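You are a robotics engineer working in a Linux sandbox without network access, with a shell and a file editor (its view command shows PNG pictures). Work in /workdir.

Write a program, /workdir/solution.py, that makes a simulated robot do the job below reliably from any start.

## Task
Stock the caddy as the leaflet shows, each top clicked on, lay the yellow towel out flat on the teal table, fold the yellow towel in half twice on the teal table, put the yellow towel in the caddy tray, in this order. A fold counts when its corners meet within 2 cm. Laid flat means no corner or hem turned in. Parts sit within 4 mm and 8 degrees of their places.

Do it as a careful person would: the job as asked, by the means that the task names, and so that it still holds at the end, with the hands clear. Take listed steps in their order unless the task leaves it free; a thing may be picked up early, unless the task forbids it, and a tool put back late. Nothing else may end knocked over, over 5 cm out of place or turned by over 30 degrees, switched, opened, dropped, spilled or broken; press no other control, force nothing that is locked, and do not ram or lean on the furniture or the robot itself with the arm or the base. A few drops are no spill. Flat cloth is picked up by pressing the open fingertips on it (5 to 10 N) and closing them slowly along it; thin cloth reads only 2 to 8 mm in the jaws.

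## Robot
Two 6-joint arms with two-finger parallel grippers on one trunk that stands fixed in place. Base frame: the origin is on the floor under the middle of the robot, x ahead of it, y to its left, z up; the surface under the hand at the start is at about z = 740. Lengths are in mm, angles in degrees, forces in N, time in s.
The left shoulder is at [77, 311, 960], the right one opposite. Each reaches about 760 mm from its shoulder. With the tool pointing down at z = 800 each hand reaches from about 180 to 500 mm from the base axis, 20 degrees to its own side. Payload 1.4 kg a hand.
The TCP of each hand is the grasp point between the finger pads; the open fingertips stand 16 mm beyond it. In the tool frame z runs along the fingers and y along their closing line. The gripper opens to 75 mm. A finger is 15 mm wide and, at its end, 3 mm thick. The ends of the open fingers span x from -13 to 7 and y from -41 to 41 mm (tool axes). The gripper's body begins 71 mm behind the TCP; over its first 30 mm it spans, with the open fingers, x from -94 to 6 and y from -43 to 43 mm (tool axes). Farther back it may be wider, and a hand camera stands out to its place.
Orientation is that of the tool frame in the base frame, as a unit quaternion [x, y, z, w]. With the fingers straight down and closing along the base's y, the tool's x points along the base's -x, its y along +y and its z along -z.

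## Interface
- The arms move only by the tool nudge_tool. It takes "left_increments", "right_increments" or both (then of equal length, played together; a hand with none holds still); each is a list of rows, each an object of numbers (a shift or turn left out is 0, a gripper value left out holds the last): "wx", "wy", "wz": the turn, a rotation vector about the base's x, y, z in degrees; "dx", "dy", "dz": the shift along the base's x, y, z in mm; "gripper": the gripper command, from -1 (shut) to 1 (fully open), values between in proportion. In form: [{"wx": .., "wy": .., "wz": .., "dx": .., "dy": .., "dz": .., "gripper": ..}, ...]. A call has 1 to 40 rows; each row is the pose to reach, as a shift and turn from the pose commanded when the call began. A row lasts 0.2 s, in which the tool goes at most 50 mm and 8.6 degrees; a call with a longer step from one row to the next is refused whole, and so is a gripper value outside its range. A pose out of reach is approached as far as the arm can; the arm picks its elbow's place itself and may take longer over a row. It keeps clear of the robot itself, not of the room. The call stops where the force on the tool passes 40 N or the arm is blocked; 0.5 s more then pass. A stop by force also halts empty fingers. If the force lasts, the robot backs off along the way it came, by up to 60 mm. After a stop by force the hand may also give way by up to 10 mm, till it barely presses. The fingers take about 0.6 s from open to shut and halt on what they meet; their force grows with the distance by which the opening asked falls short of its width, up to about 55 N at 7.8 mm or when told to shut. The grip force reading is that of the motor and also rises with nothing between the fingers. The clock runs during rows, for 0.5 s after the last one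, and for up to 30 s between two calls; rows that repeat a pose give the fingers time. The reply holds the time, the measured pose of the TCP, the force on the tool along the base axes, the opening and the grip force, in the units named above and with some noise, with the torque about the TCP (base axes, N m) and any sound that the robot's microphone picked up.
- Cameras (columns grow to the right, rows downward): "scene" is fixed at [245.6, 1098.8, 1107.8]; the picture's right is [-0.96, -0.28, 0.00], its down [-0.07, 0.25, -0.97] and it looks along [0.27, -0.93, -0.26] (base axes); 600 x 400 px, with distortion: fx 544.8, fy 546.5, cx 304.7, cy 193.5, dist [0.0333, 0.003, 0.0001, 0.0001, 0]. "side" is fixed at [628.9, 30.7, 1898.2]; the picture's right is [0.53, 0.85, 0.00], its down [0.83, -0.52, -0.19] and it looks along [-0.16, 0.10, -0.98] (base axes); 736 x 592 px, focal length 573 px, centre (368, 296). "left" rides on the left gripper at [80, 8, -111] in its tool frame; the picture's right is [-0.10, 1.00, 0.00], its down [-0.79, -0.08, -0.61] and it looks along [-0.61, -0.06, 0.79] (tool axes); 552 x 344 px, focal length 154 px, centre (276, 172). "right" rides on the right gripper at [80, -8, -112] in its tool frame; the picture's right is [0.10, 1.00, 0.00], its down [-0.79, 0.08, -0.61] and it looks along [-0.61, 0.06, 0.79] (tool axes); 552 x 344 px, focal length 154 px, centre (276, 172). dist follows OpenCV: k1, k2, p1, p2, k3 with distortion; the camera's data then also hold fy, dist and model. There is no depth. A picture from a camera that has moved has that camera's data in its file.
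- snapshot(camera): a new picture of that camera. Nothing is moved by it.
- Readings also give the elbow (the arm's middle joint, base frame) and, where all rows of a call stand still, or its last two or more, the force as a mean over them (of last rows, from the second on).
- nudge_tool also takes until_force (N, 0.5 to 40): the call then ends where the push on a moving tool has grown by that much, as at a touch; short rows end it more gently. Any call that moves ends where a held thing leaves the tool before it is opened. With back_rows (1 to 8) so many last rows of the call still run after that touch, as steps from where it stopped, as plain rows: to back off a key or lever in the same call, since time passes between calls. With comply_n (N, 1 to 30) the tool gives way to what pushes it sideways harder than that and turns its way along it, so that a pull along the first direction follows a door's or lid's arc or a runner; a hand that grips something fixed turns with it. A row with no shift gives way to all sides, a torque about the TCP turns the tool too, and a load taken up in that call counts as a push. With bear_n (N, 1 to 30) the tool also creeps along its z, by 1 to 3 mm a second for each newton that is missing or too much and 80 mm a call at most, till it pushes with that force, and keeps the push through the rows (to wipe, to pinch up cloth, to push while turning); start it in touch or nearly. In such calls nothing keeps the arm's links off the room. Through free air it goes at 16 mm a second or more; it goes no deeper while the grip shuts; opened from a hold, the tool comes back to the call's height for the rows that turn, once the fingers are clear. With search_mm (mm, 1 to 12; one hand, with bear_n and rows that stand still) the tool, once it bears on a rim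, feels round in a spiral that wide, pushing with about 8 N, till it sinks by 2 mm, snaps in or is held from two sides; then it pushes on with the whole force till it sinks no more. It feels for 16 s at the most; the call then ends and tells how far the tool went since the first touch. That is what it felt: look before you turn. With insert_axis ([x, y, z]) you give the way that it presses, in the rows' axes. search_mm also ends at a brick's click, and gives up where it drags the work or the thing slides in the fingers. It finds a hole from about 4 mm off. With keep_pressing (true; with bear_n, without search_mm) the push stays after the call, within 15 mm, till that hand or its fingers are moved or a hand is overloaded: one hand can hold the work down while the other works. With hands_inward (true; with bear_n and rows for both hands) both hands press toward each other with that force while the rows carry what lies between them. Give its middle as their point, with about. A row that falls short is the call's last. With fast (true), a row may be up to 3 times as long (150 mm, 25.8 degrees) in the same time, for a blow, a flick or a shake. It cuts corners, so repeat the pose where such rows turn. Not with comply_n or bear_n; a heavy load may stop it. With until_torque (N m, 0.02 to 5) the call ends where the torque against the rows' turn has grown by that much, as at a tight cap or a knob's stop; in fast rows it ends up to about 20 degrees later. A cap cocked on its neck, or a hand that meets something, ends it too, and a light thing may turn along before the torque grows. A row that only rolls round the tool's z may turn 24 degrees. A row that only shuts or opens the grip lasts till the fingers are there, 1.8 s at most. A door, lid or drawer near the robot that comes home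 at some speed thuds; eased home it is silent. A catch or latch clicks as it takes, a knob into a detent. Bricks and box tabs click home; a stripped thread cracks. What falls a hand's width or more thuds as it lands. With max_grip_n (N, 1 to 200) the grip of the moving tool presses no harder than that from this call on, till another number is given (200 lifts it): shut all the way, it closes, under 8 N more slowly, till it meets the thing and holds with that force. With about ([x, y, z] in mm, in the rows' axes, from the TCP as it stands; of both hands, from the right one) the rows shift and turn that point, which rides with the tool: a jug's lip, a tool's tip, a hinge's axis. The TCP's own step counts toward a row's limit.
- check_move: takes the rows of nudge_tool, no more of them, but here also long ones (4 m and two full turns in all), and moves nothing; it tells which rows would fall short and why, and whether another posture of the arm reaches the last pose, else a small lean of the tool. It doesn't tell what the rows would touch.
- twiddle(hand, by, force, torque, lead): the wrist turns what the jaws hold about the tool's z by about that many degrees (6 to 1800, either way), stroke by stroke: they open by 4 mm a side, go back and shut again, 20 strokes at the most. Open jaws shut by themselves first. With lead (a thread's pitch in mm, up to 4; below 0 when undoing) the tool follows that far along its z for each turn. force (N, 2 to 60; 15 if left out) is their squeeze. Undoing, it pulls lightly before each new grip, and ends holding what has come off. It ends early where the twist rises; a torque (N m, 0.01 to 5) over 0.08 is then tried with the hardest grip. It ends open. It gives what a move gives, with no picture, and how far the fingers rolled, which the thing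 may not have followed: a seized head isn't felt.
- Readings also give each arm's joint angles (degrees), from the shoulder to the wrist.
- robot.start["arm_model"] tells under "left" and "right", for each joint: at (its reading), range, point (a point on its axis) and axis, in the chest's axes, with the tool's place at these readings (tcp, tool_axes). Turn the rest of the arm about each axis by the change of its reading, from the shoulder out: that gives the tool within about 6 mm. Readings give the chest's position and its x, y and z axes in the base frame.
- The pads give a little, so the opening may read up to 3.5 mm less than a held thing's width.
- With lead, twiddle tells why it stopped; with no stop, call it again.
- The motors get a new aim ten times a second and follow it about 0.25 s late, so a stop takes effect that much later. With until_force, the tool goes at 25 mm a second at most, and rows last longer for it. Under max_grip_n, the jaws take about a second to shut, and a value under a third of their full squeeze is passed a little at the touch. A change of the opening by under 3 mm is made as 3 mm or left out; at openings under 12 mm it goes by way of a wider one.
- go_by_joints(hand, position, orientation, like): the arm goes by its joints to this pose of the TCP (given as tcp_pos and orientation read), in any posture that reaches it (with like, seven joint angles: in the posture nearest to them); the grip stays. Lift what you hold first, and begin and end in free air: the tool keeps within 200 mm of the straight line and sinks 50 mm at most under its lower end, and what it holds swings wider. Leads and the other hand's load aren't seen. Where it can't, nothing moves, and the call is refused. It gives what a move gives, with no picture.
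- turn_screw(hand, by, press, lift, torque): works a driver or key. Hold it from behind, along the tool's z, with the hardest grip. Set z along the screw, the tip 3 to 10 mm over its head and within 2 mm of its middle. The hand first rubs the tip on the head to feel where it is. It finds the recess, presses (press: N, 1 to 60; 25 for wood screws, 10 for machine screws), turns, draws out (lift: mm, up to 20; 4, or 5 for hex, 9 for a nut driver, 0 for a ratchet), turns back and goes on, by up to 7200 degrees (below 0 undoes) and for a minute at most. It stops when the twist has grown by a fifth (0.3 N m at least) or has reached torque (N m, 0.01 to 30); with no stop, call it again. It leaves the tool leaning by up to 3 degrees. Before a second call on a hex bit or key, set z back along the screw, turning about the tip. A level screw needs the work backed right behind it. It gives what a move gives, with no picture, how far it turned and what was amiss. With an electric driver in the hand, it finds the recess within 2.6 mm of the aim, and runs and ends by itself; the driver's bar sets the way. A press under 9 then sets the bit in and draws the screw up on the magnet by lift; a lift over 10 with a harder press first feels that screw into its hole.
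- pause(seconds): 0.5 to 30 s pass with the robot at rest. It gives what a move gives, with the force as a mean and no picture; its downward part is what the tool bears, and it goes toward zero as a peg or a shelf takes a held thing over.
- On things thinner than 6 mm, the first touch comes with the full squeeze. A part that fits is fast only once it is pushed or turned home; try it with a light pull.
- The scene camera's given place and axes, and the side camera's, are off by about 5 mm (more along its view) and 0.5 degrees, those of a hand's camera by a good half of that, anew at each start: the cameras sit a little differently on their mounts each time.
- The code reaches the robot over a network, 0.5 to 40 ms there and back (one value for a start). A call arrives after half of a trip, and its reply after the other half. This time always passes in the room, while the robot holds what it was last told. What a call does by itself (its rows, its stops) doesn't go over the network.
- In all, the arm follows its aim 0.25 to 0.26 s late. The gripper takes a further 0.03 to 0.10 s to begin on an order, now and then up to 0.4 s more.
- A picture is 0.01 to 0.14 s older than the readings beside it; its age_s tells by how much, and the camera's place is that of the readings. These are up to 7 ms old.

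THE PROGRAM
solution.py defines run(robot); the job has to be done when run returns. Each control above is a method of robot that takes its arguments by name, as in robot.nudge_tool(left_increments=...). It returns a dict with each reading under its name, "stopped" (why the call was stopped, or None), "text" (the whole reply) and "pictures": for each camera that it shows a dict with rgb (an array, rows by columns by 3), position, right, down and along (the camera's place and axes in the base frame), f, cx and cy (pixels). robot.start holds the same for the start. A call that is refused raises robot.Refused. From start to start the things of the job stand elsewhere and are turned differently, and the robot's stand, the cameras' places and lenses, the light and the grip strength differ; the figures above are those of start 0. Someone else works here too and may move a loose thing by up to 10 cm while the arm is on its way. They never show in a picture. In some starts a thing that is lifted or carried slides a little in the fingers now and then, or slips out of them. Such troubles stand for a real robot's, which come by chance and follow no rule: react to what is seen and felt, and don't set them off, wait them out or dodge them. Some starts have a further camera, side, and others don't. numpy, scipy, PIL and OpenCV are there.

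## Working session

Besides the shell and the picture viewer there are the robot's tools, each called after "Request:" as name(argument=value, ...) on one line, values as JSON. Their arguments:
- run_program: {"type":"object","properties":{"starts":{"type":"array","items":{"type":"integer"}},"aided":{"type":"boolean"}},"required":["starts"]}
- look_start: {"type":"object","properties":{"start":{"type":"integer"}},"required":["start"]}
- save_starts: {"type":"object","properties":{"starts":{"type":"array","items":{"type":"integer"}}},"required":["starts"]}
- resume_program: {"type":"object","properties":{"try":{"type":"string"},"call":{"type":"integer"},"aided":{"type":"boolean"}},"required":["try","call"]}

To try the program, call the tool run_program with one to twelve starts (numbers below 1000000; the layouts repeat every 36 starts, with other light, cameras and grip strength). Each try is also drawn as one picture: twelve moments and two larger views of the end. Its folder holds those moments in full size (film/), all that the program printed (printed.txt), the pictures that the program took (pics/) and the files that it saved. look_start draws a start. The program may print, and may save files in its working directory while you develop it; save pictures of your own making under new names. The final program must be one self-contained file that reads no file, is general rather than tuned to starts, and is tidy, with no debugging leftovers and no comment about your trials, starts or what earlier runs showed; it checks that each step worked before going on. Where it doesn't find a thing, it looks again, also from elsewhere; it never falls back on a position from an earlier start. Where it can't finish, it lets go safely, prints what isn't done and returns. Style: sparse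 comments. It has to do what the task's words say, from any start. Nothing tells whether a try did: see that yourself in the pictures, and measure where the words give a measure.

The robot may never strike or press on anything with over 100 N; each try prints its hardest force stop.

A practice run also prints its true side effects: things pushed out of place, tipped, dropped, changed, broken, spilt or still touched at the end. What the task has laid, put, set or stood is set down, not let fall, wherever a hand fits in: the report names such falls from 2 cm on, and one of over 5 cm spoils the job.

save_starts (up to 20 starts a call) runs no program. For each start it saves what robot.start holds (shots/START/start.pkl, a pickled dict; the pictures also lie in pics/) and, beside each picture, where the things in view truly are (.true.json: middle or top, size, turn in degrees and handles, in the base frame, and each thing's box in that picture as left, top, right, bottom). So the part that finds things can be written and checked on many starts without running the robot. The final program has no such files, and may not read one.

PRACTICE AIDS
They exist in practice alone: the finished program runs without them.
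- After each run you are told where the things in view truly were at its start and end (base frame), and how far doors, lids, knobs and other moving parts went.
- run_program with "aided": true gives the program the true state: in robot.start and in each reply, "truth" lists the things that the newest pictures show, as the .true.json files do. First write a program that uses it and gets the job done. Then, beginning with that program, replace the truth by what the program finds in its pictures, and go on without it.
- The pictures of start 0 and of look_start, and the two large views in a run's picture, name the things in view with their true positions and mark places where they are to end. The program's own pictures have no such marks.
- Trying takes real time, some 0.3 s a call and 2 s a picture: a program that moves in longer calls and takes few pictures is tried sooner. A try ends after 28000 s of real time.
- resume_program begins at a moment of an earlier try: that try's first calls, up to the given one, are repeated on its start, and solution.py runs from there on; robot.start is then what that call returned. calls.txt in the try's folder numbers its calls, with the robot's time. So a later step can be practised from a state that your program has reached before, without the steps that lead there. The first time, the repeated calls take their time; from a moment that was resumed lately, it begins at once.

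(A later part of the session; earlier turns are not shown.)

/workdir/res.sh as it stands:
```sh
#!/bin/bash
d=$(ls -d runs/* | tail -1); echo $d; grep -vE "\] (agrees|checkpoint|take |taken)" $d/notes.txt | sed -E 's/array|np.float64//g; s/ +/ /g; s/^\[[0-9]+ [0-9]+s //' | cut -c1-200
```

Request:
run_program(starts=[252,253,255,257,258,260,261,262,263,266,269,280], aided=true)

```text
start 252: the program ran to its end; ended at 640 s after 397 calls; force stops 0; side effects: none; picture: runs/036_start252/film.png
truly, at the start (base frame, mm): wax tin middle [382.0, 108.0, 760.0], turned 0.0 degrees; wax applicator middle [652.0, 172.0, 759.0], turned -18.0 degrees; polish bottle middle [520.0, 111.0, 789.0], turned -108.0 degrees; wax tin lid middle [603.0, -18.0, 746.0], turned 128.0 degrees; polish cap middle [366.0, -45.0, 750.0], turned -174.0 degrees; applicator grip middle [449.0, 77.0, 754.0], turned 172.0 degrees; yellow towel middle [484.0, -262.0, 760.0], its own corners [[474.0, -260.0, 742.0], [427.0, -414.0, 764.0], [571.0, -333.0, 761.0], [520.0, -117.0, 743.0]], 36% lying open; teal table top [591.0, 0.0, 740.0], turned -90.0 degrees; caddy tray top [420.0, 340.0, 748.0], turned -90.0 degrees; waxing caddy middle [420.0, 305.0, 755.0], turned -90.0 degrees
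truly, at the end (base frame, mm): wax tin middle [348.0, 192.0, 768.0], turned -5.0 degrees; wax applicator middle [420.0, 192.0, 767.0], turned -59.0 degrees; polish bottle middle [492.0, 191.0, 797.0], turned -98.0 degrees; wax tin lid middle [348.0, 192.0, 784.0], turned 161.0 degrees; polish cap middle [492.0, 191.0, 842.0], turned -137.0 degrees; applicator grip middle [420.0, 192.0, 790.0], turned -175.0 degrees; yellow towel middle [406.0, 329.0, 765.0], its own corners [[353.0, 429.0, 760.0], [365.0, 425.0, 772.0], [341.0, 414.0, 751.0], [352.0, 426.0, 755.0]], 23% lying open; teal table top [591.0, 0.0, 740.0], turned -90.0 degrees; caddy tray top [420.0, 340.0, 748.0], turned -90.0 degrees; waxing caddy middle [420.0, 305.0, 755.0], turned -90.0 degrees

start 253: the program ran to its end; ended at 470 s after 304 calls; force stops 0; side effects: none; picture: runs/036_start253/film.png
truly, at the start (base frame, mm): wax tin middle [453.0, -47.0, 760.0], turned 180.0 degrees; wax applicator middle [251.0, 84.0, 759.0], turned 173.0 degrees; polish bottle middle [398.0, 85.0, 789.0], turned -176.0 degrees; wax tin lid middle [370.0, -4.0, 746.0], turned 10.0 degrees; polish cap middle [296.0, 28.0, 750.0], turned 14.0 degrees; applicator grip middle [491.0, 130.0, 754.0], turned -27.0 degrees; yellow towel middle [350.0, -309.0, 762.0], its own corners [[354.0, -296.0, 743.0], [232.0, -405.0, 755.0], [391.0, -391.0, 783.0], [445.0, -209.0, 744.0]], 29% lying open; teal table top [491.0, 0.0, 740.0], turned -90.0 degrees; caddy tray top [320.0, 340.0, 748.0], turned -90.0 degrees; waxing caddy middle [320.0, 305.0, 755.0], turned -90.0 degrees; leaflet middle [600.0, 447.0, 873.0], turned -93.0 degrees
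truly, at the end (base frame, mm): wax tin middle [248.0, 193.0, 768.0], turned 146.0 degrees; wax applicator middle [320.0, 192.0, 767.0], turned 108.0 degrees; polish bottle middle [392.0, 191.0, 797.0], turned -162.0 degrees; wax tin lid middle [248.0, 193.0, 784.0], turned 84.0 degrees; polish cap middle [392.0, 191.0, 842.0], turned 45.0 degrees; applicator grip middle [320.0, 192.0, 790.0], turned -119.0 degrees; yellow towel middle [306.0, 338.0, 763.0], its own corners [[240.0, 420.0, 769.0], [240.0, 432.0, 757.0], [238.0, 428.0, 753.0], [241.0, 420.0, 751.0]], 24% lying open; teal table top [491.0, 0.0, 740.0], turned -90.0 degrees; caddy tray top [320.0, 340.0, 748.0], turned -90.0 degrees; waxing caddy middle [320.0, 305.0, 755.0], turned -90.0 degrees; leaflet middle [600.0, 447.0, 873.0], turned -93.0 degrees

start 255: the program ran to its end; ended at 459 s after 303 calls; force stops 0; side effects: none; picture: runs/036_start255/film.png
truly, at the start (base frame, mm): wax tin middle [300.0, 143.0, 760.0], turned 19.0 degrees; wax applicator middle [495.0, 80.0, 759.0], turned -177.0 degrees; polish bottle middle [265.0, 5.0, 789.0], turned -171.0 degrees; wax tin lid middle [420.0, 87.0, 746.0], turned -86.0 degrees; polish cap middle [367.0, 1.0, 750.0], turned 164.0 degrees; applicator grip middle [199.0, 134.0, 754.0], turned 93.0 degrees; yellow towel middle [334.0, -258.0, 761.0], its own corners [[336.0, -256.0, 742.0], [286.0, -397.0, 743.0], [429.0, -332.0, 753.0], [367.0, -108.0, 743.0]], 35% lying open; teal table top [491.0, 50.0, 740.0], turned -90.0 degrees; caddy tray top [320.0, 390.0, 748.0], turned -90.0 degrees; waxing caddy middle [320.0, 355.0, 755.0], turned -90.0 degrees
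truly, at the end (base frame, mm): wax tin middle [248.0, 242.0, 768.0], turned 6.0 degrees; wax applicator middle [321.0, 242.0, 767.0], turned -163.0 degrees; polish bottle middle [393.0, 242.0, 797.0], turned -125.0 degrees; wax tin lid middle [248.0, 242.0, 784.0], turned -43.0 degrees; polish cap middle [393.0, 242.0, 842.0], turned -161.0 degrees; applicator grip middle [321.0, 242.0, 790.0], turned 43.0 degrees; yellow towel middle [306.0, 384.0, 763.0], its own corners [[244.0, 474.0, 772.0], [243.0, 476.0, 757.0], [246.0, 475.0, 751.0], [240.0, 465.0, 751.0]], 24% lying open; teal table top [491.0, 50.0, 740.0], turned -90.0 degrees; caddy tray top [320.0, 390.0, 748.0], turned -90.0 degrees; waxing caddy middle [320.0, 355.0, 755.0], turned -90.0 degrees; leaflet middle [636.0, 372.0, 873.0], turned -93.0 degrees

start 257: the program ran to its end; ended at 454 s after 304 calls; force stops 0; side effects: none; picture: runs/036_start257/film.png
truly, at the start (base frame, mm): wax tin middle [319.0, 152.0, 760.0], turned 83.0 degrees; wax applicator middle [598.0, 13.0, 759.0], turned 107.0 degrees; polish bottle middle [521.0, 123.0, 789.0], turned 114.0 degrees; wax tin lid middle [391.0, 65.0, 746.0], turned 131.0 degrees; polish cap middle [359.0, -47.0, 750.0], turned 43.0 degrees; applicator grip middle [391.0, 166.0, 754.0], turned 180.0 degrees; yellow towel middle [450.0, -236.0, 762.0], its own corners [[446.0, -222.0, 743.0], [428.0, -378.0, 743.0], [548.0, -271.0, 767.0], [436.0, -70.0, 743.0]], 32% lying open; teal table top [541.0, 50.0, 740.0], turned -90.0 degrees; caddy tray top [370.0, 390.0, 748.0], turned -90.0 degrees; waxing caddy middle [370.0, 355.0, 755.0], turned -90.0 degrees; leaflet middle [611.0, 411.0, 873.0], turned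 -95.0 degrees
truly, at the end (base frame, mm): wax tin middle [298.0, 243.0, 768.0], turned 70.0 degrees; wax applicator middle [370.0, 241.0, 767.0], turned 123.0 degrees; polish bottle middle [442.0, 241.0, 797.0], turned 127.0 degrees; wax tin lid middle [298.0, 243.0, 784.0], turned 154.0 degrees; polish cap middle [442.0, 241.0, 842.0], turned 85.0 degrees; applicator grip middle [370.0, 241.0, 790.0], turned -155.0 degrees; yellow towel middle [355.0, 383.0, 763.0], its own corners [[282.0, 467.0, 769.0], [289.0, 475.0, 761.0], [293.0, 472.0, 751.0], [290.0, 463.0, 751.0]], 24% lying open; teal table top [541.0, 50.0, 740.0], turned -90.0 degrees; caddy tray top [370.0, 390.0, 748.0], turned -90.0 degrees; waxing caddy middle [370.0, 355.0, 755.0], turned -90.0 degrees; leaflet middle [611.0, 411.0, 873.0], turned -95.0 degrees

start 258: the program ran to its end; ended at 465 s after 303 calls; force stops 0; side effects: none; picture: runs/036_start258/film.png
truly, at the start (base frame, mm): wax tin middle [408.0, 51.0, 760.0], turned 51.0 degrees; wax applicator middle [492.0, -54.0, 759.0], turned -90.0 degrees; polish bottle middle [561.0, 113.0, 789.0], turned 72.0 degrees; wax tin lid middle [344.0, -53.0, 746.0], turned -87.0 degrees; polish cap middle [250.0, -9.0, 750.0], turned 172.0 degrees; applicator grip middle [265.0, -84.0, 754.0], turned -42.0 degrees; yellow towel middle [368.0, -283.0, 760.0], its own corners [[370.0, -282.0, 743.0], [299.0, -427.0, 746.0], [451.0, -365.0, 743.0], [419.0, -139.0, 743.0]], 36% lying open; teal table top [541.0, -50.0, 740.0], turned -90.0 degrees; caddy tray top [370.0, 290.0, 748.0], turned -90.0 degrees; waxing caddy middle [370.0, 255.0, 755.0], turned -90.0 degrees
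truly, at the end (base frame, mm): wax tin middle [298.0, 142.0, 768.0], turned 38.0 degrees; wax applicator middle [370.0, 143.0, 767.0], turned -77.0 degrees; polish bottle middle [442.0, 141.0, 797.0], turned 70.0 degrees; wax tin lid middle [298.0, 142.0, 784.0], turned -69.0 degrees; polish cap middle [442.0, 141.0, 842.0], turned -152.0 degrees; applicator grip middle [370.0, 143.0, 790.0], turned -8.0 degrees; yellow towel middle [350.0, 283.0, 762.0], its own corners [[289.0, 371.0, 771.0], [292.0, 378.0, 758.0], [285.0, 377.0, 751.0], [286.0, 365.0, 751.0]], 25% lying open; teal table top [541.0, -50.0, 740.0], turned -90.0 degrees; caddy tray top [370.0, 290.0, 748.0], turned -90.0 degrees; waxing caddy middle [370.0, 255.0, 755.0], turned -90.0 degrees

start 260: the program ran to its end; ended at 714 s after 413 calls; force stops 0; side effects: none; picture: runs/036_start260/film.png
truly, at the start (base frame, mm): wax tin middle [455.0, 94.0, 760.0], turned 22.0 degrees; wax applicator middle [610.0, -48.0, 759.0], turned 108.0 degrees; polish bottle middle [539.0, -50.0, 789.0], turned -11.0 degrees; wax tin lid middle [643.0, 107.0, 746.0], turned 119.0 degrees; polish cap middle [296.0, 126.0, 750.0], turned -32.0 degrees; applicator grip middle [380.0, 73.0, 754.0], turned 77.0 degrees; yellow towel middle [407.0, -285.0, 760.0], its own corners [[408.0, -284.0, 743.0], [322.0, -419.0, 743.0], [527.0, -295.0, 746.0], [468.0, -142.0, 743.0]], 37% lying open; teal table top [591.0, 0.0, 740.0], turned -90.0 degrees; caddy tray top [420.0, 340.0, 748.0], turned -90.0 degrees; waxing caddy middle [420.0, 305.0, 755.0], turned -90.0 degrees
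truly, at the end (base frame, mm): wax tin middle [349.0, 192.0, 768.0], turned -1.0 degrees; wax applicator middle [420.0, 192.0, 767.0], turned 175.0 degrees; polish bottle middle [492.0, 193.0, 797.0], turned 42.0 degrees; wax tin lid middle [349.0, 192.0, 784.0], turned 117.0 degrees; polish cap middle [492.0, 193.0, 842.0], turned 36.0 degrees; applicator grip middle [420.0, 192.0, 790.0], turned 96.0 degrees; yellow towel middle [404.0, 331.0, 764.0], its own corners [[341.0, 425.0, 756.0], [354.0, 430.0, 760.0], [340.0, 414.0, 771.0], [343.0, 419.0, 751.0]], 23% lying open; teal table top [591.0, 0.0, 740.0], turned -90.0 degrees; caddy tray top [420.0, 340.0, 748.0], turned -90.0 degrees; waxing caddy middle [420.0, 305.0, 755.0], turned -90.0 degrees

start 261: the program ran to its end; ended at 500 s after 319 calls; force stops 0; side effects: none; picture: runs/036_start261/film.png
truly, at the start (base frame, mm): wax tin middle [401.0, 41.0, 760.0], turned 67.0 degrees; wax applicator middle [279.0, -28.0, 759.0], turned -112.0 degrees; polish bottle middle [552.0, -118.0, 789.0], turned 167.0 degrees; wax tin lid middle [545.0, 92.0, 746.0], turned 37.0 degrees; polish cap middle [470.0, 46.0, 750.0], turned 34.0 degrees; applicator grip middle [453.0, -30.0, 754.0], turned -165.0 degrees; yellow towel middle [455.0, -324.0, 760.0], its own corners [[453.0, -325.0, 743.0], [416.0, -477.0, 743.0], [571.0, -378.0, 752.0], [475.0, -164.0, 743.0]], 40% lying open; teal table top [541.0, -50.0, 740.0], turned -90.0 degrees; caddy tray top [370.0, 290.0, 748.0], turned -90.0 degrees; waxing caddy middle [370.0, 255.0, 755.0], turned -90.0 degrees
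truly, at the end (base frame, mm): wax tin middle [298.0, 143.0, 768.0], turned 55.0 degrees; wax applicator middle [369.0, 143.0, 767.0], turned -79.0 degrees; polish bottle middle [442.0, 143.0, 797.0], turned -97.0 degrees; wax tin lid middle [298.0, 143.0, 784.0], turned 146.0 degrees; polish cap middle [442.0, 143.0, 842.0], turned 43.0 degrees; applicator grip middle [369.0, 143.0, 790.0], turned -137.0 degrees; yellow towel middle [356.0, 282.0, 764.0], its own corners [[293.0, 370.0, 772.0], [291.0, 376.0, 758.0], [293.0, 373.0, 752.0], [289.0, 363.0, 751.0]], 24% lying open; teal table top [541.0, -50.0, 740.0], turned -90.0 degrees; caddy tray top [370.0, 290.0, 748.0], turned -90.0 degrees; waxing caddy middle [370.0, 255.0, 755.0], turned -90.0 degrees; leaflet middle [696.0, 401.0, 873.0], turned -76.0 degrees

start 262: the program ran to its end; ended at 463 s after 297 calls; force stops 0; side effects: none; picture: runs/036_start262/film.png
truly, at the start (base frame, mm): wax tin middle [585.0, 64.0, 760.0], turned -125.0 degrees; wax applicator middle [301.0, 67.0, 759.0], turned -175.0 degrees; polish bottle middle [492.0, 0.0, 789.0], turned 3.0 degrees; wax tin lid middle [478.0, 84.0, 746.0], turned 150.0 degrees; polish cap middle [597.0, 130.0, 750.0], turned -92.0 degrees; applicator grip middle [301.0, 159.0, 754.0], turned 158.0 degrees; yellow towel middle [469.0, -229.0, 761.0], its own corners [[468.0, -217.0, 743.0], [388.0, -346.0, 744.0], [532.0, -311.0, 770.0], [536.0, -61.0, 743.0]], 33% lying open; teal table top [541.0, 50.0, 740.0], turned -90.0 degrees; caddy tray top [370.0, 390.0, 748.0], turned -90.0 degrees; waxing caddy middle [370.0, 355.0, 755.0], turned -90.0 degrees
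truly, at the end (base frame, mm): wax tin middle [298.0, 242.0, 768.0], turned -160.0 degrees; wax applicator middle [370.0, 243.0, 767.0], turned -141.0 degrees; polish bottle middle [441.0, 242.0, 797.0], turned 31.0 degrees; wax tin lid middle [298.0, 242.0, 784.0], turned 163.0 degrees; polish cap middle [441.0, 242.0, 842.0], turned -38.0 degrees; applicator grip middle [370.0, 243.0, 790.0], turned -166.0 degrees; yellow towel middle [356.0, 381.0, 764.0], its own corners [[295.0, 466.0, 751.0], [296.0, 471.0, 773.0], [293.0, 475.0, 765.0], [296.0, 476.0, 759.0]], 23% lying open; teal table top [541.0, 50.0, 740.0], turned -90.0 degrees; caddy tray top [370.0, 390.0, 748.0], turned -90.0 degrees; waxing caddy middle [370.0, 355.0, 755.0], turned -90.0 degrees

start 263: the program ran to its end; ended at 464 s after 294 calls; force stops 0; side effects: none; picture: runs/036_start263/film.png
truly, at the start (base frame, mm): wax tin middle [380.0, 36.0, 760.0], turned -68.0 degrees; wax applicator middle [275.0, 54.0, 759.0], turned -156.0 degrees; polish bottle middle [531.0, 128.0, 789.0], turned -84.0 degrees; wax tin lid middle [272.0, -104.0, 746.0], turned 14.0 degrees; polish cap middle [586.0, 31.0, 750.0], turned 174.0 degrees; applicator grip middle [445.0, -50.0, 754.0], turned 1.0 degrees; yellow towel middle [365.0, -273.0, 759.0], its own corners [[356.0, -273.0, 742.0], [321.0, -438.0, 743.0], [492.0, -321.0, 743.0], [410.0, -124.0, 743.0]], 40% lying open; teal table top [541.0, 0.0, 740.0], turned -90.0 degrees; caddy tray top [370.0, 340.0, 748.0], turned -90.0 degrees; waxing caddy middle [370.0, 305.0, 755.0], turned -90.0 degrees
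truly, at the end (base frame, mm): wax tin middle [299.0, 193.0, 768.0], turned -82.0 degrees; wax applicator middle [370.0, 193.0, 767.0], turned -110.0 degrees; polish bottle middle [442.0, 193.0, 797.0], turned -80.0 degrees; wax tin lid middle [299.0, 193.0, 784.0], turned 52.0 degrees; polish cap middle [442.0, 193.0, 842.0], turned -175.0 degrees; applicator grip middle [370.0, 193.0, 790.0], turned 24.0 degrees; yellow towel middle [355.0, 333.0, 763.0], its own corners [[288.0, 411.0, 773.0], [286.0, 427.0, 760.0], [284.0, 419.0, 755.0], [289.0, 414.0, 751.0]], 24% lying open; teal table top [541.0, 0.0, 740.0], turned -90.0 degrees; caddy tray top [370.0, 340.0, 748.0], turned -90.0 degrees; waxing caddy middle [370.0, 305.0, 755.0], turned -90.0 degrees; leaflet middle [675.0, 423.0, 873.0], turned -92.0 degrees

start 266: the program ran to its end; ended at 541 s after 344 calls; force stops 0; side effects: none; picture: runs/036_start266/film.png
truly, at the start (base frame, mm): wax tin middle [657.0, 16.0, 760.0], turned 4.0 degrees; wax applicator middle [348.0, 75.0, 759.0], turned -174.0 degrees; polish bottle middle [510.0, 46.0, 789.0], turned -69.0 degrees; wax tin lid middle [615.0, 143.0, 746.0], turned -102.0 degrees; polish cap middle [429.0, 13.0, 750.0], turned 84.0 degrees; applicator grip middle [411.0, -99.0, 754.0], turned -123.0 degrees; yellow towel middle [429.0, -271.0, 761.0], its own corners [[432.0, -257.0, 743.0], [319.0, -378.0, 754.0], [476.0, -350.0, 765.0], [493.0, -146.0, 743.0]], 31% lying open; teal table top [591.0, 0.0, 740.0], turned -90.0 degrees; caddy tray top [420.0, 340.0, 748.0], turned -90.0 degrees; waxing caddy middle [420.0, 305.0, 755.0], turned -90.0 degrees
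truly, at the end (base frame, mm): wax tin middle [347.0, 192.0, 768.0], turned 5.0 degrees; wax applicator middle [421.0, 192.0, 767.0], turned -138.0 degrees; polish bottle middle [492.0, 192.0, 797.0], turned -53.0 degrees; wax tin lid middle [347.0, 192.0, 784.0], turned -167.0 degrees; polish cap middle [492.0, 192.0, 842.0], turned 109.0 degrees; applicator grip middle [421.0, 192.0, 790.0], turned -92.0 degrees; yellow towel middle [405.0, 335.0, 764.0], its own corners [[349.0, 426.0, 751.0], [343.0, 429.0, 757.0], [350.0, 425.0, 770.0], [342.0, 417.0, 751.0]], 23% lying open; teal table top [591.0, 0.0, 740.0], turned -90.0 degrees; caddy tray top [420.0, 340.0, 748.0], turned -90.0 degrees; waxing caddy middle [420.0, 305.0, 755.0], turned -90.0 degrees

start 269: the program ran to its end; ended at 566 s after 331 calls; force stops 0; side effects: none; picture: runs/036_start269/film.png
truly, at the start (base frame, mm): wax tin middle [321.0, -7.0, 760.0], turned 62.0 degrees; wax applicator middle [527.0, -142.0, 759.0], turned -179.0 degrees; polish bottle middle [463.0, -85.0, 789.0], turned -95.0 degrees; wax tin lid middle [341.0, -89.0, 746.0], turned 93.0 degrees; polish cap middle [565.0, 11.0, 750.0], turned 103.0 degrees; applicator grip middle [290.0, -168.0, 754.0], turned -130.0 degrees; yellow towel middle [395.0, -421.0, 761.0], its own corners [[405.0, -428.0, 743.0], [266.0, -507.0, 754.0], [412.0, -507.0, 771.0], [499.0, -327.0, 743.0]], 31% lying open; teal table top [541.0, -100.0, 740.0], turned -90.0 degrees; caddy tray top [370.0, 240.0, 748.0], turned -90.0 degrees; waxing caddy middle [370.0, 205.0, 755.0], turned -90.0 degrees
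truly, at the end (base frame, mm): wax tin middle [299.0, 92.0, 768.0], turned 71.0 degrees; wax applicator middle [369.0, 92.0, 767.0], turned -42.0 degrees; polish bottle middle [442.0, 93.0, 797.0], turned -80.0 degrees; wax tin lid middle [299.0, 92.0, 784.0], turned 90.0 degrees; polish cap middle [442.0, 93.0, 842.0], turned 170.0 degrees; applicator grip middle [369.0, 92.0, 790.0], turned -84.0 degrees; yellow towel middle [358.0, 234.0, 763.0], its own corners [[291.0, 321.0, 771.0], [297.0, 326.0, 758.0], [296.0, 324.0, 752.0], [290.0, 317.0, 751.0]], 24% lying open; teal table top [541.0, -100.0, 740.0], turned -90.0 degrees; caddy tray top [370.0, 240.0, 748.0], turned -90.0 degrees; waxing caddy middle [370.0, 205.0, 755.0], turned -90.0 degrees

start 280: the program ran to its end; ended at 798 s after 470 calls; force stops 0; side effects: none; picture: runs/036_start280/film.png
truly, at the start (base frame, mm): wax tin middle [520.0, 41.0, 760.0], turned -135.0 degrees; wax applicator middle [696.0, 160.0, 759.0], turned 65.0 degrees; polish bottle middle [519.0, 116.0, 789.0], turned -3.0 degrees; wax tin lid middle [645.0, 68.0, 746.0], turned 35.0 degrees; polish cap middle [353.0, 130.0, 750.0], turned -150.0 degrees; applicator grip middle [417.0, 77.0, 754.0], turned -79.0 degrees; yellow towel middle [548.0, -212.0, 762.0], its own corners [[556.0, -207.0, 743.0], [444.0, -322.0, 751.0], [592.0, -291.0, 788.0], [632.0, -101.0, 743.0]], 30% lying open; teal table top [641.0, 50.0, 740.0], turned -90.0 degrees; caddy tray top [470.0, 390.0, 748.0], turned -90.0 degrees; waxing caddy middle [470.0, 355.0, 755.0], turned -90.0 degrees
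truly, at the end (base frame, mm): wax tin middle [399.0, 243.0, 768.0], turned -143.0 degrees; wax applicator middle [469.0, 242.0, 767.0], turned 56.0 degrees; polish bottle middle [541.0, 242.0, 797.0], turned 11.0 degrees; wax tin lid middle [399.0, 243.0, 784.0], turned 47.0 degrees; polish cap middle [541.0, 242.0, 842.0], turned -125.0 degrees; applicator grip middle [469.0, 242.0, 790.0], turned -56.0 degrees; yellow towel middle [392.0, -84.0, 746.0], its own corners [[302.0, -243.0, 744.0], [330.0, 84.0, 748.0], [326.0, 83.0, 754.0], [291.0, -235.0, 747.0]], 51% lying open; teal table top [641.0, 50.0, 740.0], turned -90.0 degrees; caddy tray top [470.0, 390.0, 748.0], turned -90.0 degrees; waxing caddy middle [470.0, 355.0, 755.0], turned -90.0 degrees
Not done: lay the towel flat, fold it twice and put it in the tray (the towel would not come out right).
```

```bash
cd /workdir; python3 fs.py '036*'; grep -c "checkpoint pass" runs/036*/notes.txt; grep -h "FAILURE\|ABANDON\|LOST" runs/036*/notes.txt; python3 t62.py '036*' | cut -c1-200 | grep -v "take\|over"
```

```text
036_252       half L   9   0 R -15  13 | aside L  10   1 R -19  13 | qu    6   5,   6  12,  18   8 z23 S 19 | end   11  12,  12  15,  24  11 z32 S 26 |
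036_253       half L  -2   2 R   1  15 | aside L  -2   2 R  -1  14 | qu   -2   1,   3   7,   4  -5 z24 S 12 | end   -3   8,  -1  12,  -1   0 z29 S 12 |
036_255       half L   6   6 R  -1  18 | aside L   6   5 R  -4  13 | qu    5   6,   8   3,   9   2 z31 S  9 | end    6  10,   3  11,   4   9 z32 S 11 |
036_257       half L   1   8 R  -4  15 | aside L   2   7 R  -4  10 | qu    4   8,   1   5,   1  -1 z27 S  9 | end    3   9,  -1  12,  -8   4 z29 S 12 |
036_258       half L  -3   9 R  -3  18 | aside L  -2   7 R  -6  16 | aside L  -2   6 R  -2  12 | qu   -3   7,   6   8,   6  -1 z23 S 12 | end   -1  12,   6  13,   3   6 z31 S 14 |
036_260       half L   0   8 R   0  13 | aside L   2   5 R   1   9 | qu    1   3,  10  14,   7   0 z24 S 17 | end   -2   6,  11  11,  -3  -5 z31 S 21 |
036_261       half L   2   3 R -10  10 | aside L   3   3 R -12   7 | qu    3   3,   1   4,  11   0 z27 S 11 | end    4  10,   2  13,   4   7 z32 S 13 |
036_262       half L  10  -3 R  -6  12 | aside L  10  -4 R -11   9 | qu    3   4,   0   5,   6   3 z29 S  6 | end    1  10,  -2   9,   1   5 z33 S 10 |
036_263       half L   1   2 R  -8   2 | aside L   2   1 R  -9   3 | qu    1  -3,   3   4,   9 -11 z24 S 16 | end   -5   5,  -3  13,  -1  -3 z33 S 16 |
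036_266       half L   9   9 R  -6  15 | aside L   8   8 R  -9  16 | qu    6   6,   6   8,  14   6 z27 S 15 | end    7   9,   1  12,   8   8 z30 S 12 |
036_269       half L   6  -1 R  -1  15 | aside L   7   0 R   3  13 | qu    6   1,   9   4,   4  -3 z26 S  9 | end    6   7,   7   9,   1   4 z31 S 11 |
036_280       half L  24   9 R  -2  14 | aside L  27   4 R   9   6 | qu   31  -3,  -1 191, -52 254 z3 S270 | aside L 287-135 R  -1-124 | aside L 326   9 R 324  15 | aside L 327   1 R 327  -1 |
   
half 12 median [ 4.  4. -4. 14.] std [7. 4. 4. 4.]
aside 16 median [ 6.  4. -3. 11.] std [121.  34. 109.  33.]
qu 11 median [3. 4. 6. 5. 7. 0.] std [3. 3. 3. 3. 5. 5.]
end 11 median [ 3.  9.  2. 12.  1.  5.] std [5. 2. 5. 2. 8. 5.]
runs/036_start252/notes.txt:6
runs/036_start253/notes.txt:6
runs/036_start255/notes.txt:6
runs/036_start257/notes.txt:6
runs/036_start258/notes.txt:7
runs/036_start260/notes.txt:10
runs/036_start261/notes.txt:7
runs/036_start262/notes.txt:6
runs/036_start263/notes.txt:6
runs/036_start266/notes.txt:7
runs/036_start269/notes.txt:7
runs/036_start280/notes.txt:12
[261 400s 1113r] ABANDON [('left', 0.0), ('right', 1.7)]
[305 487s 1413r] ABANDON [('left', 0.0), ('right', 1.7)]
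[131 183s 410r] LOST tin 0.00
[235 370s 904r] ABANDON [('left', 3.9), ('right', 0.6)]
036_start252
    L low [-3. -2.]    top [ 36. -12.  13.]sh  14 hem   4 cr  -1 lack  11 | R low [4. 0.]      top [30. 25. 18.]   sh  14 hem  -4 cr  16 lack  32 |
    L low [-8. -2.]    top [ 31. -13.  14.]sh   4 hem   9 cr  -8 lack   8 | R low [-1.  2.]    top [ 7. 23. 18.]   sh -15 hem   0 cr   1 lack  12 |
    L low [-12.  -2.]  top [ 27. -14.  14.]sh  -4 hem  13 cr -11 lack  10 | R low [-3.  1.]    top [-3. 25. 18.]   sh -26 hem   1 cr  -6 lack  -3 |
    L low [-11.  -1.]  top [ 9.  0. 20.]                                  | R low [-6.  2.]    top [-15.  13.  12.]                               |
036_start253
    L low [-3. -3.]    top [37. -3. 16.]   sh  14 hem   4 cr  10 lack  34 | R low [1. 1.]      top [34. 24. 11.]   sh  14 hem   2 cr  12 lack  35 |
    L low [-7. -1.]    top [ 8. -4. 17.]   sh -17 hem   6 cr  -5 lack   8 | R low [0. 1.]      top [ 4. 24. 11.]   sh -18 hem   1 cr  -6 lack  -2 |
    L low [-10.  -1.]  top [-2.  2. 13.]                                  | R low [-5.  1.]    top [ 1. 15. 26.]                                  |
036_start255
    L low [-2. -1.]    top [ 35. -11.  18.]sh  14 hem   2 cr  -3 lack   4 | R low [-1.  0.]    top [45. 31. 14.]   sh  14 hem   2 cr   2 lack  15 |
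    L low [-3.  0.]    top [ 30. -12.  18.]sh  10 hem   4 cr   2 lack  19 | R low [-5. -1.]    top [36. 31. 14.]   sh   1 hem   6 cr  -7 lack   6 |
    L low [-9. -1.]    top [ 19. -12.  17.]sh  -6 hem   9 cr  -7 lack   9 | R low [-11.   1.]  top [34. 27. 12.]   sh  -4 hem  12 cr -14 lack   4 |
    L low [-15.  -3.]  top [ 6.  6. 12.]                                  | R low [-18.  -2.]  top [-1. 18. 21.]                                  |
036_start257
    L low [-3. -3.]    top [35.  3. 18.]   sh  14 hem   4 cr  10 lack  34 | R low [-5.  2.]    top [37. 35. 23.]   sh  14 hem   6 cr  -4 lack  10 |
    L low [-14.  -5.]  top [12.  3. 15.]   sh -17 hem   5 cr -12 lack  -7 | R low [-8.  2.]    top [31. 35. 22.]   sh   5 hem   9 cr  -9 lack   8 |
    L low [-12.  -2.]  top [ 1.  8. 12.]                                  | R low [-14.  -1.]  top [-4. 15.  9.]                                  |
036_start258
    L low [-3. -2.]    top [ 34. -27.  15.]sh  14 hem   3 cr  -6 lack   0 | R low [0. 2.]      top [37. 27. 18.]   sh  14 hem   1 cr  -3 lack   4 |
    L low [-15.   2.]  top [-3.  9. 16.]                                  | R low [-4.  4.]    top [-3. 18. 10.]                                  |
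036_start260
    L low [ -9. -18.]  top [103.  12.  16.]                               | R low [ 27. -15.]  top [145.  34.  25.]                               |
036_start260
    L low [  5. -15.]  top [ 276. -101.    3.]                               | R low [ 29. -15.]  top [72. -5.  6.]                                  |
036_start260
    L low [-10.  -2.]  top [ 47. -32.  11.]sh  14 hem  12 cr -14 lack   2 | R low [0. 1.]      top [46. 39. 29.]   sh  14 hem   1 cr  -0 lack   9 |
    L low [-34.   5.]  top [ 0.  8. 14.]                                  | R low [-14.   9.]  top [ 0. 13.  9.]                                  |
036_start261
    L low [2. 2.]      top [41. -9. 27.]   sh  14 hem  -1 cr  12 lack  28 | R low [2. 3.]      top [33. 27. 16.]   sh  14 hem  -2 cr  16 lack  35 |
    L low [-1.  2.]    top [ 18. -11.  28.]sh -11 hem   2 cr  -2 lack   6 | R low [-2.  4.]    top [ 4. 26. 17.]   sh -18 hem   1 cr  -2 lack   6 |
    L low [-11.   1.]  top [ 2.  3. 14.]                                  | R low [-2.  2.]    top [-10.  10.  12.]                               |
036_start262
    L low [0. 0.]      top [ 34. -10.  12.]sh  14 hem   0 cr  13 lack  32 | R low [-3.  4.]    top [41. 27. 19.]   sh  14 hem   4 cr   2 lack  20 |
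    L low [-4.  0.]    top [  7. -11.  12.]sh -15 hem   4 cr  -9 lack  -5 | R low [-6.  4.]    top [25. 27. 19.]   sh  -4 hem   8 cr  -5 lack  14 |
    L low [-6.  0.]    top [15. -9. 11.]   sh -11 hem   6 cr -10 lack  -3 | R low [-12.   4.]  top [19. 27. 19.]   sh -17 hem  13 cr -14 lack   6 |
    L low [-7.  0.]    top [10. -3. 24.]                                  | R low [-15.   3.]  top [-6. 12. 21.]                                  |
036_start263
    L low [4. 0.]      top [ 38. -13.  13.]sh  14 hem  -2 cr  13 lack  27 | R low [6. 2.]      top [33. 21. 24.]   sh  14 hem  -5 cr  10 lack  17 |
    L low [ 0. -1.]    top [ 18. -12.  15.]sh -11 hem   2 cr  -2 lack   5 | R low [1. 9.]      top [13. 13. 22.]   sh  -2 hem  -2 cr   6 lack  15 |
    L low [-3. -1.]    top [ 16. -10.  14.]sh -15 hem   4 cr  -4 lack   6 | R low [-1. 11.]    top [ 2. 12. 22.]   sh -16 hem  -0 cr  -3 lack   2 |
    L low [-9. -1.]    top [ 1.  2. 13.]                                  | R low [-2. 11.]    top [-8.  2. 18.]                                  |
036_start266
    L low [-5. -1.]    top [ 35. -12.  17.]sh  14 hem   6 cr  -6 lack   6 | R low [ 2. -1.]    top [34. 27. 13.]   sh  14 hem  -0 cr  14 lack  37 |
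    L low [-10.  -2.]  top [ 33. -10.  17.]sh   9 hem  11 cr -10 lack   6 | R low [-2. -1.]    top [ 7. 28. 13.]   sh -18 hem   3 cr  -4 lack   6 |
    L low [-15.  -1.]  top [ 9.  9. 18.]                                  | R low [-12.  -1.]  top [-6. 15. 19.]                                  |
036_start269
    L low [2. 0.]      top [ 35. -22.  27.]sh  14 hem  -2 cr   3 lack   8 | R low [-1.  1.]    top [43. 25. 16.]   sh  14 hem   2 cr  -3 lack   7 |
    L low [-6.  8.]    top [ 6. -1.  9.]                                  | R low [-13.   7.]  top [-1. 15. 15.]                                  |
036_start280
    L low [-8. -4.]    top [ 50. -13.  16.]sh  14 hem   0 cr -13 lack -20 | R low [12. -2.]    top [20. 27. 17.]   sh  14 hem -12 cr  13 lack   9 |
    L low [-13.  -5.]  top [ 73. -10.  15.]sh  32 hem  -4 cr  -2 lack  -5 | R low [12.  0.]    top [12. 26. 17.]   sh   6 hem -14 cr  10 lack   1 |
    L low [-24.  -6.]  top [24.  9. 18.]                                  | R low [14. -4.]    top [-2. 14. 11.]                                  |
036_start280
    L low [  9. -13.]  top [327.  -1.   7.]                               | R low [ -2. -18.]  top [327.   1.  10.]                               |
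036_start280
    L low [ 8. -1.]    top [ 29. -11.  16.]sh  14 hem  -6 cr  16 lack  25 | R low [-2.  4.]    top [40. 28. 26.]   sh  14 hem   3 cr  -3 lack   8 |
    L low [ 5. -1.]    top [ 10. -10.  19.]sh  -9 hem  -5 cr   6 lack   8 | R low [-5.  3.]    top [35. 29. 26.]   sh   7 hem   5 cr  -7 lack   3 |
```

```bash
cd /workdir; grep -v "checkpoint\|agrees\|shut\|course" runs/036_start280/notes.txt | sed -n '/shape/,$p' | cut -c1-190 | sed 's/np.float64//g; s/array//g' | head -150
```

```text
[187 266s 620r] shape (566 -208 3) (454 -323 11) (602 -292 48) (642 -102 3) open 0.30 top 69.00 area 0.31 SPREAD 290.15
[187 266s 620r] flat? [199.2 226.2 182.5 147.9] stray 19.72 area 0.31 [ 94.9 112.9  83.3 117.1]
[187 266s 621r] pair 2.36 [632.3 -63.5] [ 454.  -328.1] inf
[187 266s 623r] pair 1.68 [632.3 -63.5] [ 649.3 -289.1] inf
[187 266s 625r] pair 1.51 [632.3 -63.5] [ 497.8 -186.9] inf
[187 266s 626r] pair 1.41 [632.3 -63.5] [ 481.5 -250.6] inf
[187 266s 629r] pair 1.29 [ 497.8 -186.9] [ 454.  -328.1] inf
[190 280s 649r] take right yaw -1 tilt 37 al 0.97 bite 29.00 [632.3 -63.5] moved [ 0.  -1.3] angle 85 true 3 at [ 10.2 -37.4   3. ]
[194 288s 683r] taken [('right', 2.2, ([631., -90.,  10.]))] (566 -208 3) (454 -322 12) (611 -294 43) (646 -96 3)
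[194 288s 683r] drag right [629.2 -75.3] [-75.8 167.2]
[202 303s 736r] shape (556 -190 3) (523 -315 3) (755 -84 3) (554 94 3) open 0.63 top 41.00 area 0.61 SPREAD 410.17
[202 303s 736r] flat? [ 89.6 332.2 298.7 351. ] stray 22.33 area 0.61 [121.2  95.9  94.1  78.5]
[202 303s 738r] pair 3.25 [758.3 -87.1] [ 521.4 -320.1] inf
[202 303s 740r] pair 2.35 [528.1 103.3] [758.3 -87.1] inf
[202 303s 740r] pair 1.54 [528.1 103.3] [ 474.6 -243.7] 13.25
[202 303s 742r] pair 1.51 [758.3 -87.1] [ 474.6 -243.7] inf
[205 316s 762r] take right yaw 70 tilt 0 al 0.97 bite 36.00 [ 474.6 -243.7] moved [-1.5  0.3] angle 122 true 1 at [ 50.4 -71.8   3. ]
[209 325s 797r] taken [('right', 3.9, ([ 504., -250.,    8.]))] (556 -187 3) (524 -312 3) (754 -85 3) (554 94 3)
[209 325s 797r] drag right [ 487.6 -244.4] [-87.7   0.5]
[222 351s 850r] shape (465 -201 3) (400 -308 3) (693 -165 3) (567 71 3) open 0.63 top 42.00 area 0.61 SPREAD 414.16
[222 351s 850r] flat? [329.3 290.9 360.7  86. ] stray 26.12 area 0.61 [ 91.2  99.2  67.7 122.1]
[222 351s 850r] pair 3.10 [ 694.5 -168. ] [ 398.8 -312.9] inf
[222 351s 851r] pair 1.96 [549.6  84.2] [ 694.5 -168. ] 34.85
[226 360s 862r] take left yaw -5 tilt 25 al 0.97 bite 36.00 [549.6  84.2] moved [-1.2  5.7] angle 68 true 3 at [ 19.1 -19.1   3. ]
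[226 360s 862r] take right yaw 42 tilt 43 al 0.87 bite 29.00 [ 694.5 -168. ] moved [-2.2 -2.2] angle 94 true 2 at [1.2 5.  3. ]
[231 369s 890r] taken [('left', 4.2, ([553.,  56.,  10.])), ('right', 0.6, ([ 672., -156.,    8.]))] (465 -199 3) (403 -305 3) (673 -159 2) (571 64 8)
[232 370s 899r] stopped: stopped in row 3 (right hand): the held thing left the tool; the commanded pose is now the measured one
[235 370s 904r] taut [('left', 3.9, ([547.,  56.,  45.])), ('right', 0.6, ([ 667., -155.,   43.]))] (465 -199 3) (405 -306 3) (693 -157 4) (564 62 40)
[235 370s 904r] lay 1 256.69 644.69
[235 370s 904r] ABANDON [('left', 3.9), ('right', 0.6)]
[245 388s 936r] shape (465 -199 3) (405 -306 3) (693 -157 4) (564 81 3) open 0.64 top 41.00 area 0.63 SPREAD 418.39
[245 388s 936r] flat? [327.9 287.5 354.8  90.6] stray 28.78 area 0.63 [ 92.4 108.2  64.8 137.4]
[245 388s 937r] pair 2.62 [ 696.2 -160.8] [ 404.4 -310.4] inf
[245 388s 938r] pair 1.79 [552.1  88. ] [ 696.2 -160.8] 34.24
[249 395s 950r] take left yaw -24 tilt 25 al 0.97 bite 36.00 [552.1  88. ] moved [-2.4 -0.4] angle 66 true 3 at [14.8 -6.7  3. ]
[249 395s 950r] take right yaw 43 tilt 43 al 0.87 bite 36.00 [ 696.2 -160.8] moved [-2.6 -0.4] angle 109 true 2 at [-0.2  4.   4. ]
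[254 404s 985r] taken [('left', 4.5, ([543.,  56.,   8.])), ('right', 3.9, ([ 667., -139.,   10.]))] (465 -198 3) (420 -310 3) (670 -134 17) (553 55 12)
[256 411s 1009r] stretch 254.62 242.15 [ 1.7 -2.4  1.6] [0.9 2.4 1.3]
[259 411s 1013r] taut [('left', 4.5, ([376.,  57., 364.])), ('right', 3.1, ([ 377., -185.,  364.]))] (389 81 63) (366 -231 89) (386 -180 372) (381 46 368)
[259 411s 1013r] lay 1 256.69 644.69
[263 420s 1053r] laid [('left', 4.5, ([644.,  51.,   8.])), ('right', 3.1, ([ 645., -182.,    7.]))] (361 108 4) (339 -218 3) (651 -177 14) (647 42 15)
[267 427s 1070r] shape (369 115 4) (346 -211 3) (671 -204 12) (678 61 3) open 0.91 top 30.00 area 0.91 SPREAD 439.28
[267 427s 1070r] flat? [336.8 285.4 323.3 332.6] stray 29.38 area 0.91 [94.9 96.3 76.2 92.7]
[267 427s 1070r] pair 3.60 [367.8 116.1] [ 342.1 -215.5] 3.74
[270 432s 1079r] take left yaw 16 tilt 0 al 0.97 bite 29.00 [367.8 116.1] moved [-0.1  0. ] angle 92 true 0 at [ 1.8 -1.4  4. ]
[270 432s 1079r] take right yaw -29 tilt 0 al 0.97 bite 29.00 [ 342.1 -215.5] moved [2.9 0.3] angle 92 true 1 at [1.4 4.1 3. ]
[275 441s 1114r] taken [('left', 3.1, ([377.,  92.,   8.])), ('right', 3.9, ([ 358., -194.,   10.]))] (377 92 15) (356 -193 9) (670 -205 11) (677 60 3)
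[278 447s 1142r] stretch 322.39 306.30 [ 2.2 -0.4  0.6] [-2.4  3.6 -4.6]
[281 447s 1146r] taut [('left', 3.1, ([376.,  74., 368.])), ('right', 3.4, ([ 374., -233.,  369.]))] (378 75 375) (381 -232 370) (390 -241 64) (349 68 70)
[281 447s 1146r] lay -1 721.69 348.69
[285 458s 1201r] laid [('left', 3.1, ([352.,  69.,   5.])), ('right', 3.1, ([ 349., -232.,    6.]))] (352 69 10) (348 -231 3) (661 -251 5) (670 77 3)
[292 470s 1228r] shape (332 88 8) (331 -236 3) (657 -243 5) (659 85 3) open 1.00 top 8.00 area 1.00 SPREAD 463.88
[292 470s 1228r] flat? [333.1 330.9 329.  338.3] stray 3.91 area 1.00 [89.1 91.5 96.  84.5]
[292 470s 1229r] fold plans 0.07 True [20.1 16.3]
[297 478s 1244r] take left yaw -30 tilt 43 al 0.97 bite 29.00 [659.6  83.8] moved [ 1.2 -1.7] angle 92 true 3 at [-1.4  2.8  3. ]
[297 478s 1244r] take right yaw 30 tilt 31 al 0.97 bite 29.00 [ 660.1 -247.1] moved [-0.9  0.2] angle 92 true 2 at [-1.6  3.7  5. ]
[302 487s 1271r] taken [('left', 2.5, ([644.,  59.,   8.])), ('right', 2.5, ([ 644., -225.,    7.]))] (339 87 7) (338 -238 3) (638 -226 11) (644 62 7)
[302 487s 1271r] arch left twist -77.85 1 0 end [358.4  77.7]
[302 487s 1271r] arch right twist 77.90 1 0 end [ 359.5 -213.1]
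[305 494s 1298r] lay over [14. 14.] hem [  0.2 -12.4] crease [-13.3  12.8] lack [-20.3   8.9]
[305 494s 1298r] laid over [] (324 84 8) (343 -238 4) (363 -211 17) (374 71 16)
[305 494s 1298r] arch left twist -77.85 1 0 end [376.5  77.4]
[305 494s 1298r] arch right twist 77.90 1 0 end [ 351.5 -213. ]
[309 506s 1354r] lay over [32.3  6. ] hem [ -3.5 -13.9] crease [-1.9 10.3] lack [-4.7  0.8]
[309 506s 1354r] laid over [] (319 83 7) (343 -236 4) (355 -210 17) (392 73 15)
[312 506s 1358r] over [('left', 2.2, ([388.,  68.,  17.])), ('right', 2.0, ([ 355., -208.,   10.]))] (319 83 7) (343 -236 4) (355 -210 17) (392 73 15)
[319 519s 1384r] shape (308 82 7) (345 -240 3) (343 -226 11) (332 91 18) open 0.53 top 18.00 area 0.54 SPREAD 331.26
[319 519s 1384r] flat? [168.9 335.8 186.9 329.3] stray 10.08 area 0.54 [93.4 88.  92.2 90. ]
[319 519s 1384r] folded? 1 [185.2 344. ] fill 0.930
[319 519s 1385r] pair 3.71 [486.2 105. ] [ 511.7 -229.8] 5.30
[322 523s 1391r] take left yaw -27 tilt 10 al 0.97 bite 29.00 [486.2 105. ] moved [-1.8 -3.2] angle 90 true 3 at [-152.   -10.9   18. ]
[322 523s 1391r] take right yaw 38 tilt 0 al 0.97 bite 29.00 [ 511.7 -229.8] moved [-2.3  1.7] angle 87 true 1 at [-164.  -12.    3.]
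[327 532s 1422r] taken [('left', 3.9, ([470.,  79.,  10.])), ('right', 4.5, ([ 490., -209.,   10.]))] (310 83 7) (347 -241 3) (345 -228 11) (335 92 17)
[330 538s 1446r] stretch 325.95 314.55 [ 1.  -1.3  0.8] [0.7 2.9 1.1]
[333 538s 1450r] taut [('left', 3.9, ([376.,  77., 365.])), ('right', 4.5, ([ 376., -238.,  367.]))] (336 69 198) (373 -252 217) (343 -243 232) (324 75 236)
[333 538s 1450r] lay 1 256.69 644.69
[337 548s 1484r] laid [('left', 3.6, ([643.,  70.,  10.])), ('right', 4.5, ([ 645., -236.,   13.]))] (477 71 4) (509 -255 3) (518 -249 11) (505 75 16)
[344 558s 1508r] shape (478 66 4) (512 -260 3) (521 -254 11) (505 70 16) open 0.53 top 16.00 area 0.54 SPREAD 330.07
[344 558s 1508r] flat? [168.3 335.3 181.5 333.3] stray 6.90 area 0.54 [92.1 86.1 87.8 96.7]
[344 558s 1508r] peel right 9
[347 565s 1518r] take right yaw 48 tilt 25 al 1.00 bite 40 [474.2  72. ] moved [ 3.8 -8.5] angle 97 true 0 at [0.4 2.3 4. ]
[351 573s 1544r] taken [('right', 0.0, ([504.,  35.,  14.]))] (478 64 5) (512 -260 3) (521 -254 11) (507 66 18)
[352 576s 1548r] peel right 5
[354 577s 1551r] take right yaw 48 tilt 25 al 1.00 bite 40 [474.2  72. ] moved [ 4.1 -9.7] angle 96 true 0 at [0.2 1.5 5. ]
[358 585s 1579r] taken [('right', 5.0, ([507.,  37.,  11.]))] (503 41 8) (510 -258 3) (519 -252 11) (516 54 26)
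[364 604s 1640r] shape (436 -225 15) (384 29 3) (435 -34 3) (467 -228 24) open 0.31 top 45.00 area 0.31 SPREAD 270.07
[364 604s 1640r] flat? [ 40.4 310.9 167.  268.1] stray 44.58 area 0.31 [72.2 99.3 92.7 78.1]
[364 604s 1641r] pair 2.27 [536.7  81.7] [ 476.6 -223.3] 7.48
[368 609s 1648r] take left yaw -25 tilt 18 al 1.00 bite 29.00 [536.7  81.7] moved [-1.8 -2.9] angle 91 true 2 at [ -99.4 -113.     3. ]
[368 609s 1648r] take right yaw 16 tilt 0 al 0.97 bite 36.00 [ 476.6 -223.3] moved [-0.2 -1.4] angle 92 true 3 at [-8.9 -3.4 24. ]
[373 618s 1695r] taken [('left', 5.3, ([527.,  54.,  13.])), ('right', 6.7, ([ 466., -198.,   12.]))] (440 -229 3) (385 31 3) (436 -34 3) (463 -200 29)
[378 628s 1753r] stretch 331.32 317.89 [-1.6 -0.4 -2.3] [2.2 2.7 1.7]
[381 628s 1757r] taut [('left', 2.5, ([374.,  76., 366.])), ('right', 6.2, ([ 376., -242.,  363.]))] (351 -104 137) (327 119 225) (373 8 220) (374 -239 381)
[381 628s 1757r] lay 1 256.69 644.69
[385 638s 1805r] laid [('left', 2.5, ([643.,  65.,  12.])), ('right', 6.2, ([ 647., -238.,   11.]))] (400 -118 6) (489 121 12) (498 7 3) (643 -233 28)
[392 652s 1836r] shape (397 -123 6) (501 124 13) (500 0 3) (684 -258 15) open 0.64 top 38.00 area 0.65 SPREAD 423.57
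[392 652s 1836r] flat? [370.3 153.2 276.2 328.2] stray 28.33 area 0.65 [ 63.  105.5  94.   91.7]
[392 652s 1837r] pair 2.47 [ 394.2 -125.9] [ 693.7 -260.3] 42.10
[392 652s 1837r] pair 2.32 [500.9 128.9] [ 394.2 -125.9] 9.09
[396 660s 1849r] take left yaw 21 tilt 10 al 0.97 bite 36.00 [500.9 128.9] moved [ 1.4 -0.7] angle 93 true 1 at [-0.8 -4.4 13. ]
[396 660s 1849r] take right yaw -57 tilt 0 al 0.97 bite 29.00 [ 394.2 -125.9] moved [ 1.5 -1.1] angle 92 true 0 at [1.7 3.8 6. ]
[402 671s 1889r] taken [('left', 3.9, ([517., 100.,   6.])), ('right', 2.8, ([ 418., -114.,    9.]))] (418 -114 13) (508 100 20) (499 -1 3) (683 -256 17)
[407 680s 1928r] stretch 316.61 303.52 [ 1.7 -2.   1.7] [-1.   3.3 -0.8]
[410 680s 1932r] taut [('left', 3.6, ([377.,  75., 366.])), ('right', 2.8, ([ 375., -229.,  368.]))] (380 -230 375) (365 69 377) (348 88 78) (394 -227 64)
[410 680s 1932r] lay -1 721.69 348.69
[414 691s 1989r] laid [('left', 3.4, ([356.,  69.,   6.])), ('right', 2.8, ([ 352., -228.,    7.]))] (352 -227 13) (350 62 21) (664 94 3) (669 -234 7)
[421 704s 2016r] shape (331 -227 9) (318 94 15) (642 109 3) (657 -218 7) open 1.00 top 15.00 area 1.00 SPREAD 460.72
[421 704s 2016r] flat? [332.8 334.7 329.8 334.6] stray 3.67 area 1.00 [85.6 89.6 90.3 95.5]
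[421 704s 2018r] fold plans 2.70 True [ 4.  16.8]
[421 704s 2019r] pair 3.76 [644.2 110.2] [ 660.  -224.1] 30.62
[426 715s 2037r] take left yaw -25 tilt 37 al 0.97 bite 29.00 [644.2 110.2] moved [ 1.1 -1.3] angle 89 true 2 at [-2.9 -0.1  3. ]
[426 715s 2037r] take right yaw 31 tilt 31 al 0.97 bite 29.00 [ 660.  -224.1] moved [0.  0.8] angle 88 true 3 at [-2.6  5.1  7. ]
[431 724s 2072r] taken [('left', 3.1, ([631.,  86.,   7.])), ('right', 1.7, ([ 643., -201.,    9.]))] (335 -228 8) (326 96 14) (629 89 11) (643 -200 14)
[434 732s 2103r] stretch 325.33 312.26 [ 0.6 -1.4 -0.1] [0.9 1.7 1.2]
[437 732s 2107r] taut [('left', 3.1, ([376.,  76., 366.])), ('right', 1.7, ([ 375., -236.,  365.]))] (314 -237 60) (334 75 57) (376 74 369) (378 -230 372)
[437 732s 2107r] lay 1 256.69 644.69
[441 742s 2152r] laid [('left', 2.8, ([644.,  70.,   8.])), ('right', 1.7, ([ 642., -234.,    7.]))] (323 -241 8) (327 85 9) (641 70 12) (641 -228 13)
[448 752s 2178r] shape (329 -245 8) (327 81 9) (654 80 7) (656 -244 10) open 1.00 top 10.00 area 1.01 SPREAD 462.46
[448 752s 2178r] flat? [336.9 333.9 334.3 333.8] stray 5.30 area 1.01 [91.9 82.3 86.3 93.5]
[448 752s 2179r] fold plans 0.63 True [14.1 15.2]
[453 764s 2194r] take left yaw -33 tilt 43 al 0.97 bite 29.00 [659.1  81.6] moved [ 0.5 -2.7] angle 88 true 2 at [-5.1  0.9  7. ]
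[453 764s 2194r] take right yaw 19 tilt 31 al 0.87 bite 29.00 [ 662.8 -252.2] moved [-3.2  2.2] angle 83 true 3 at [-3.1  5.9 10. ]
[458 773s 2225r] taken [('left', 1.4, ([642.,  58.,   6.])), ('right', 3.4, ([ 647., -228.,    8.]))] (333 -244 8) (335 81 9) (636 64 9) (645 -228 17)
[458 773s 2225r] arch left twist -74.02 1 0 end [355.2  68.9]
[458 773s 2225r] arch right twist 88.94 1 0 end [ 355.4 -217.9]
[461 780s 2255r] lay over [14. 14.] hem [-6.4  2.8] crease [16.  -2.8] lack [25.2  8. ]
[461 780s 2255r] laid over [] (327 -241 8) (335 80 10) (364 69 16) (367 -213 26)
[461 780s 2255r] arch left twist -74.02 1 0 end [332.7  68.9]
[461 780s 2255r] arch right twist 88.94 1 0 end [ 348.1 -217.9]
[464 784s 2279r] lay over [-8.7  6.8] hem [-5.   4.8] crease [ 6.1 -7.3] lack [8.1 3.1]
[464 784s 2279r] laid over [] (324 -242 8) (332 80 9) (342 70 19) (359 -213 26)
[467 784s 2283r] over [('left', 1.1, ([339.,  61.,  13.])), ('right', 2.2, ([ 360., -213.,   15.]))] (324 -242 8) (332 80 9) (342 70 19) (359 -213 26)
```

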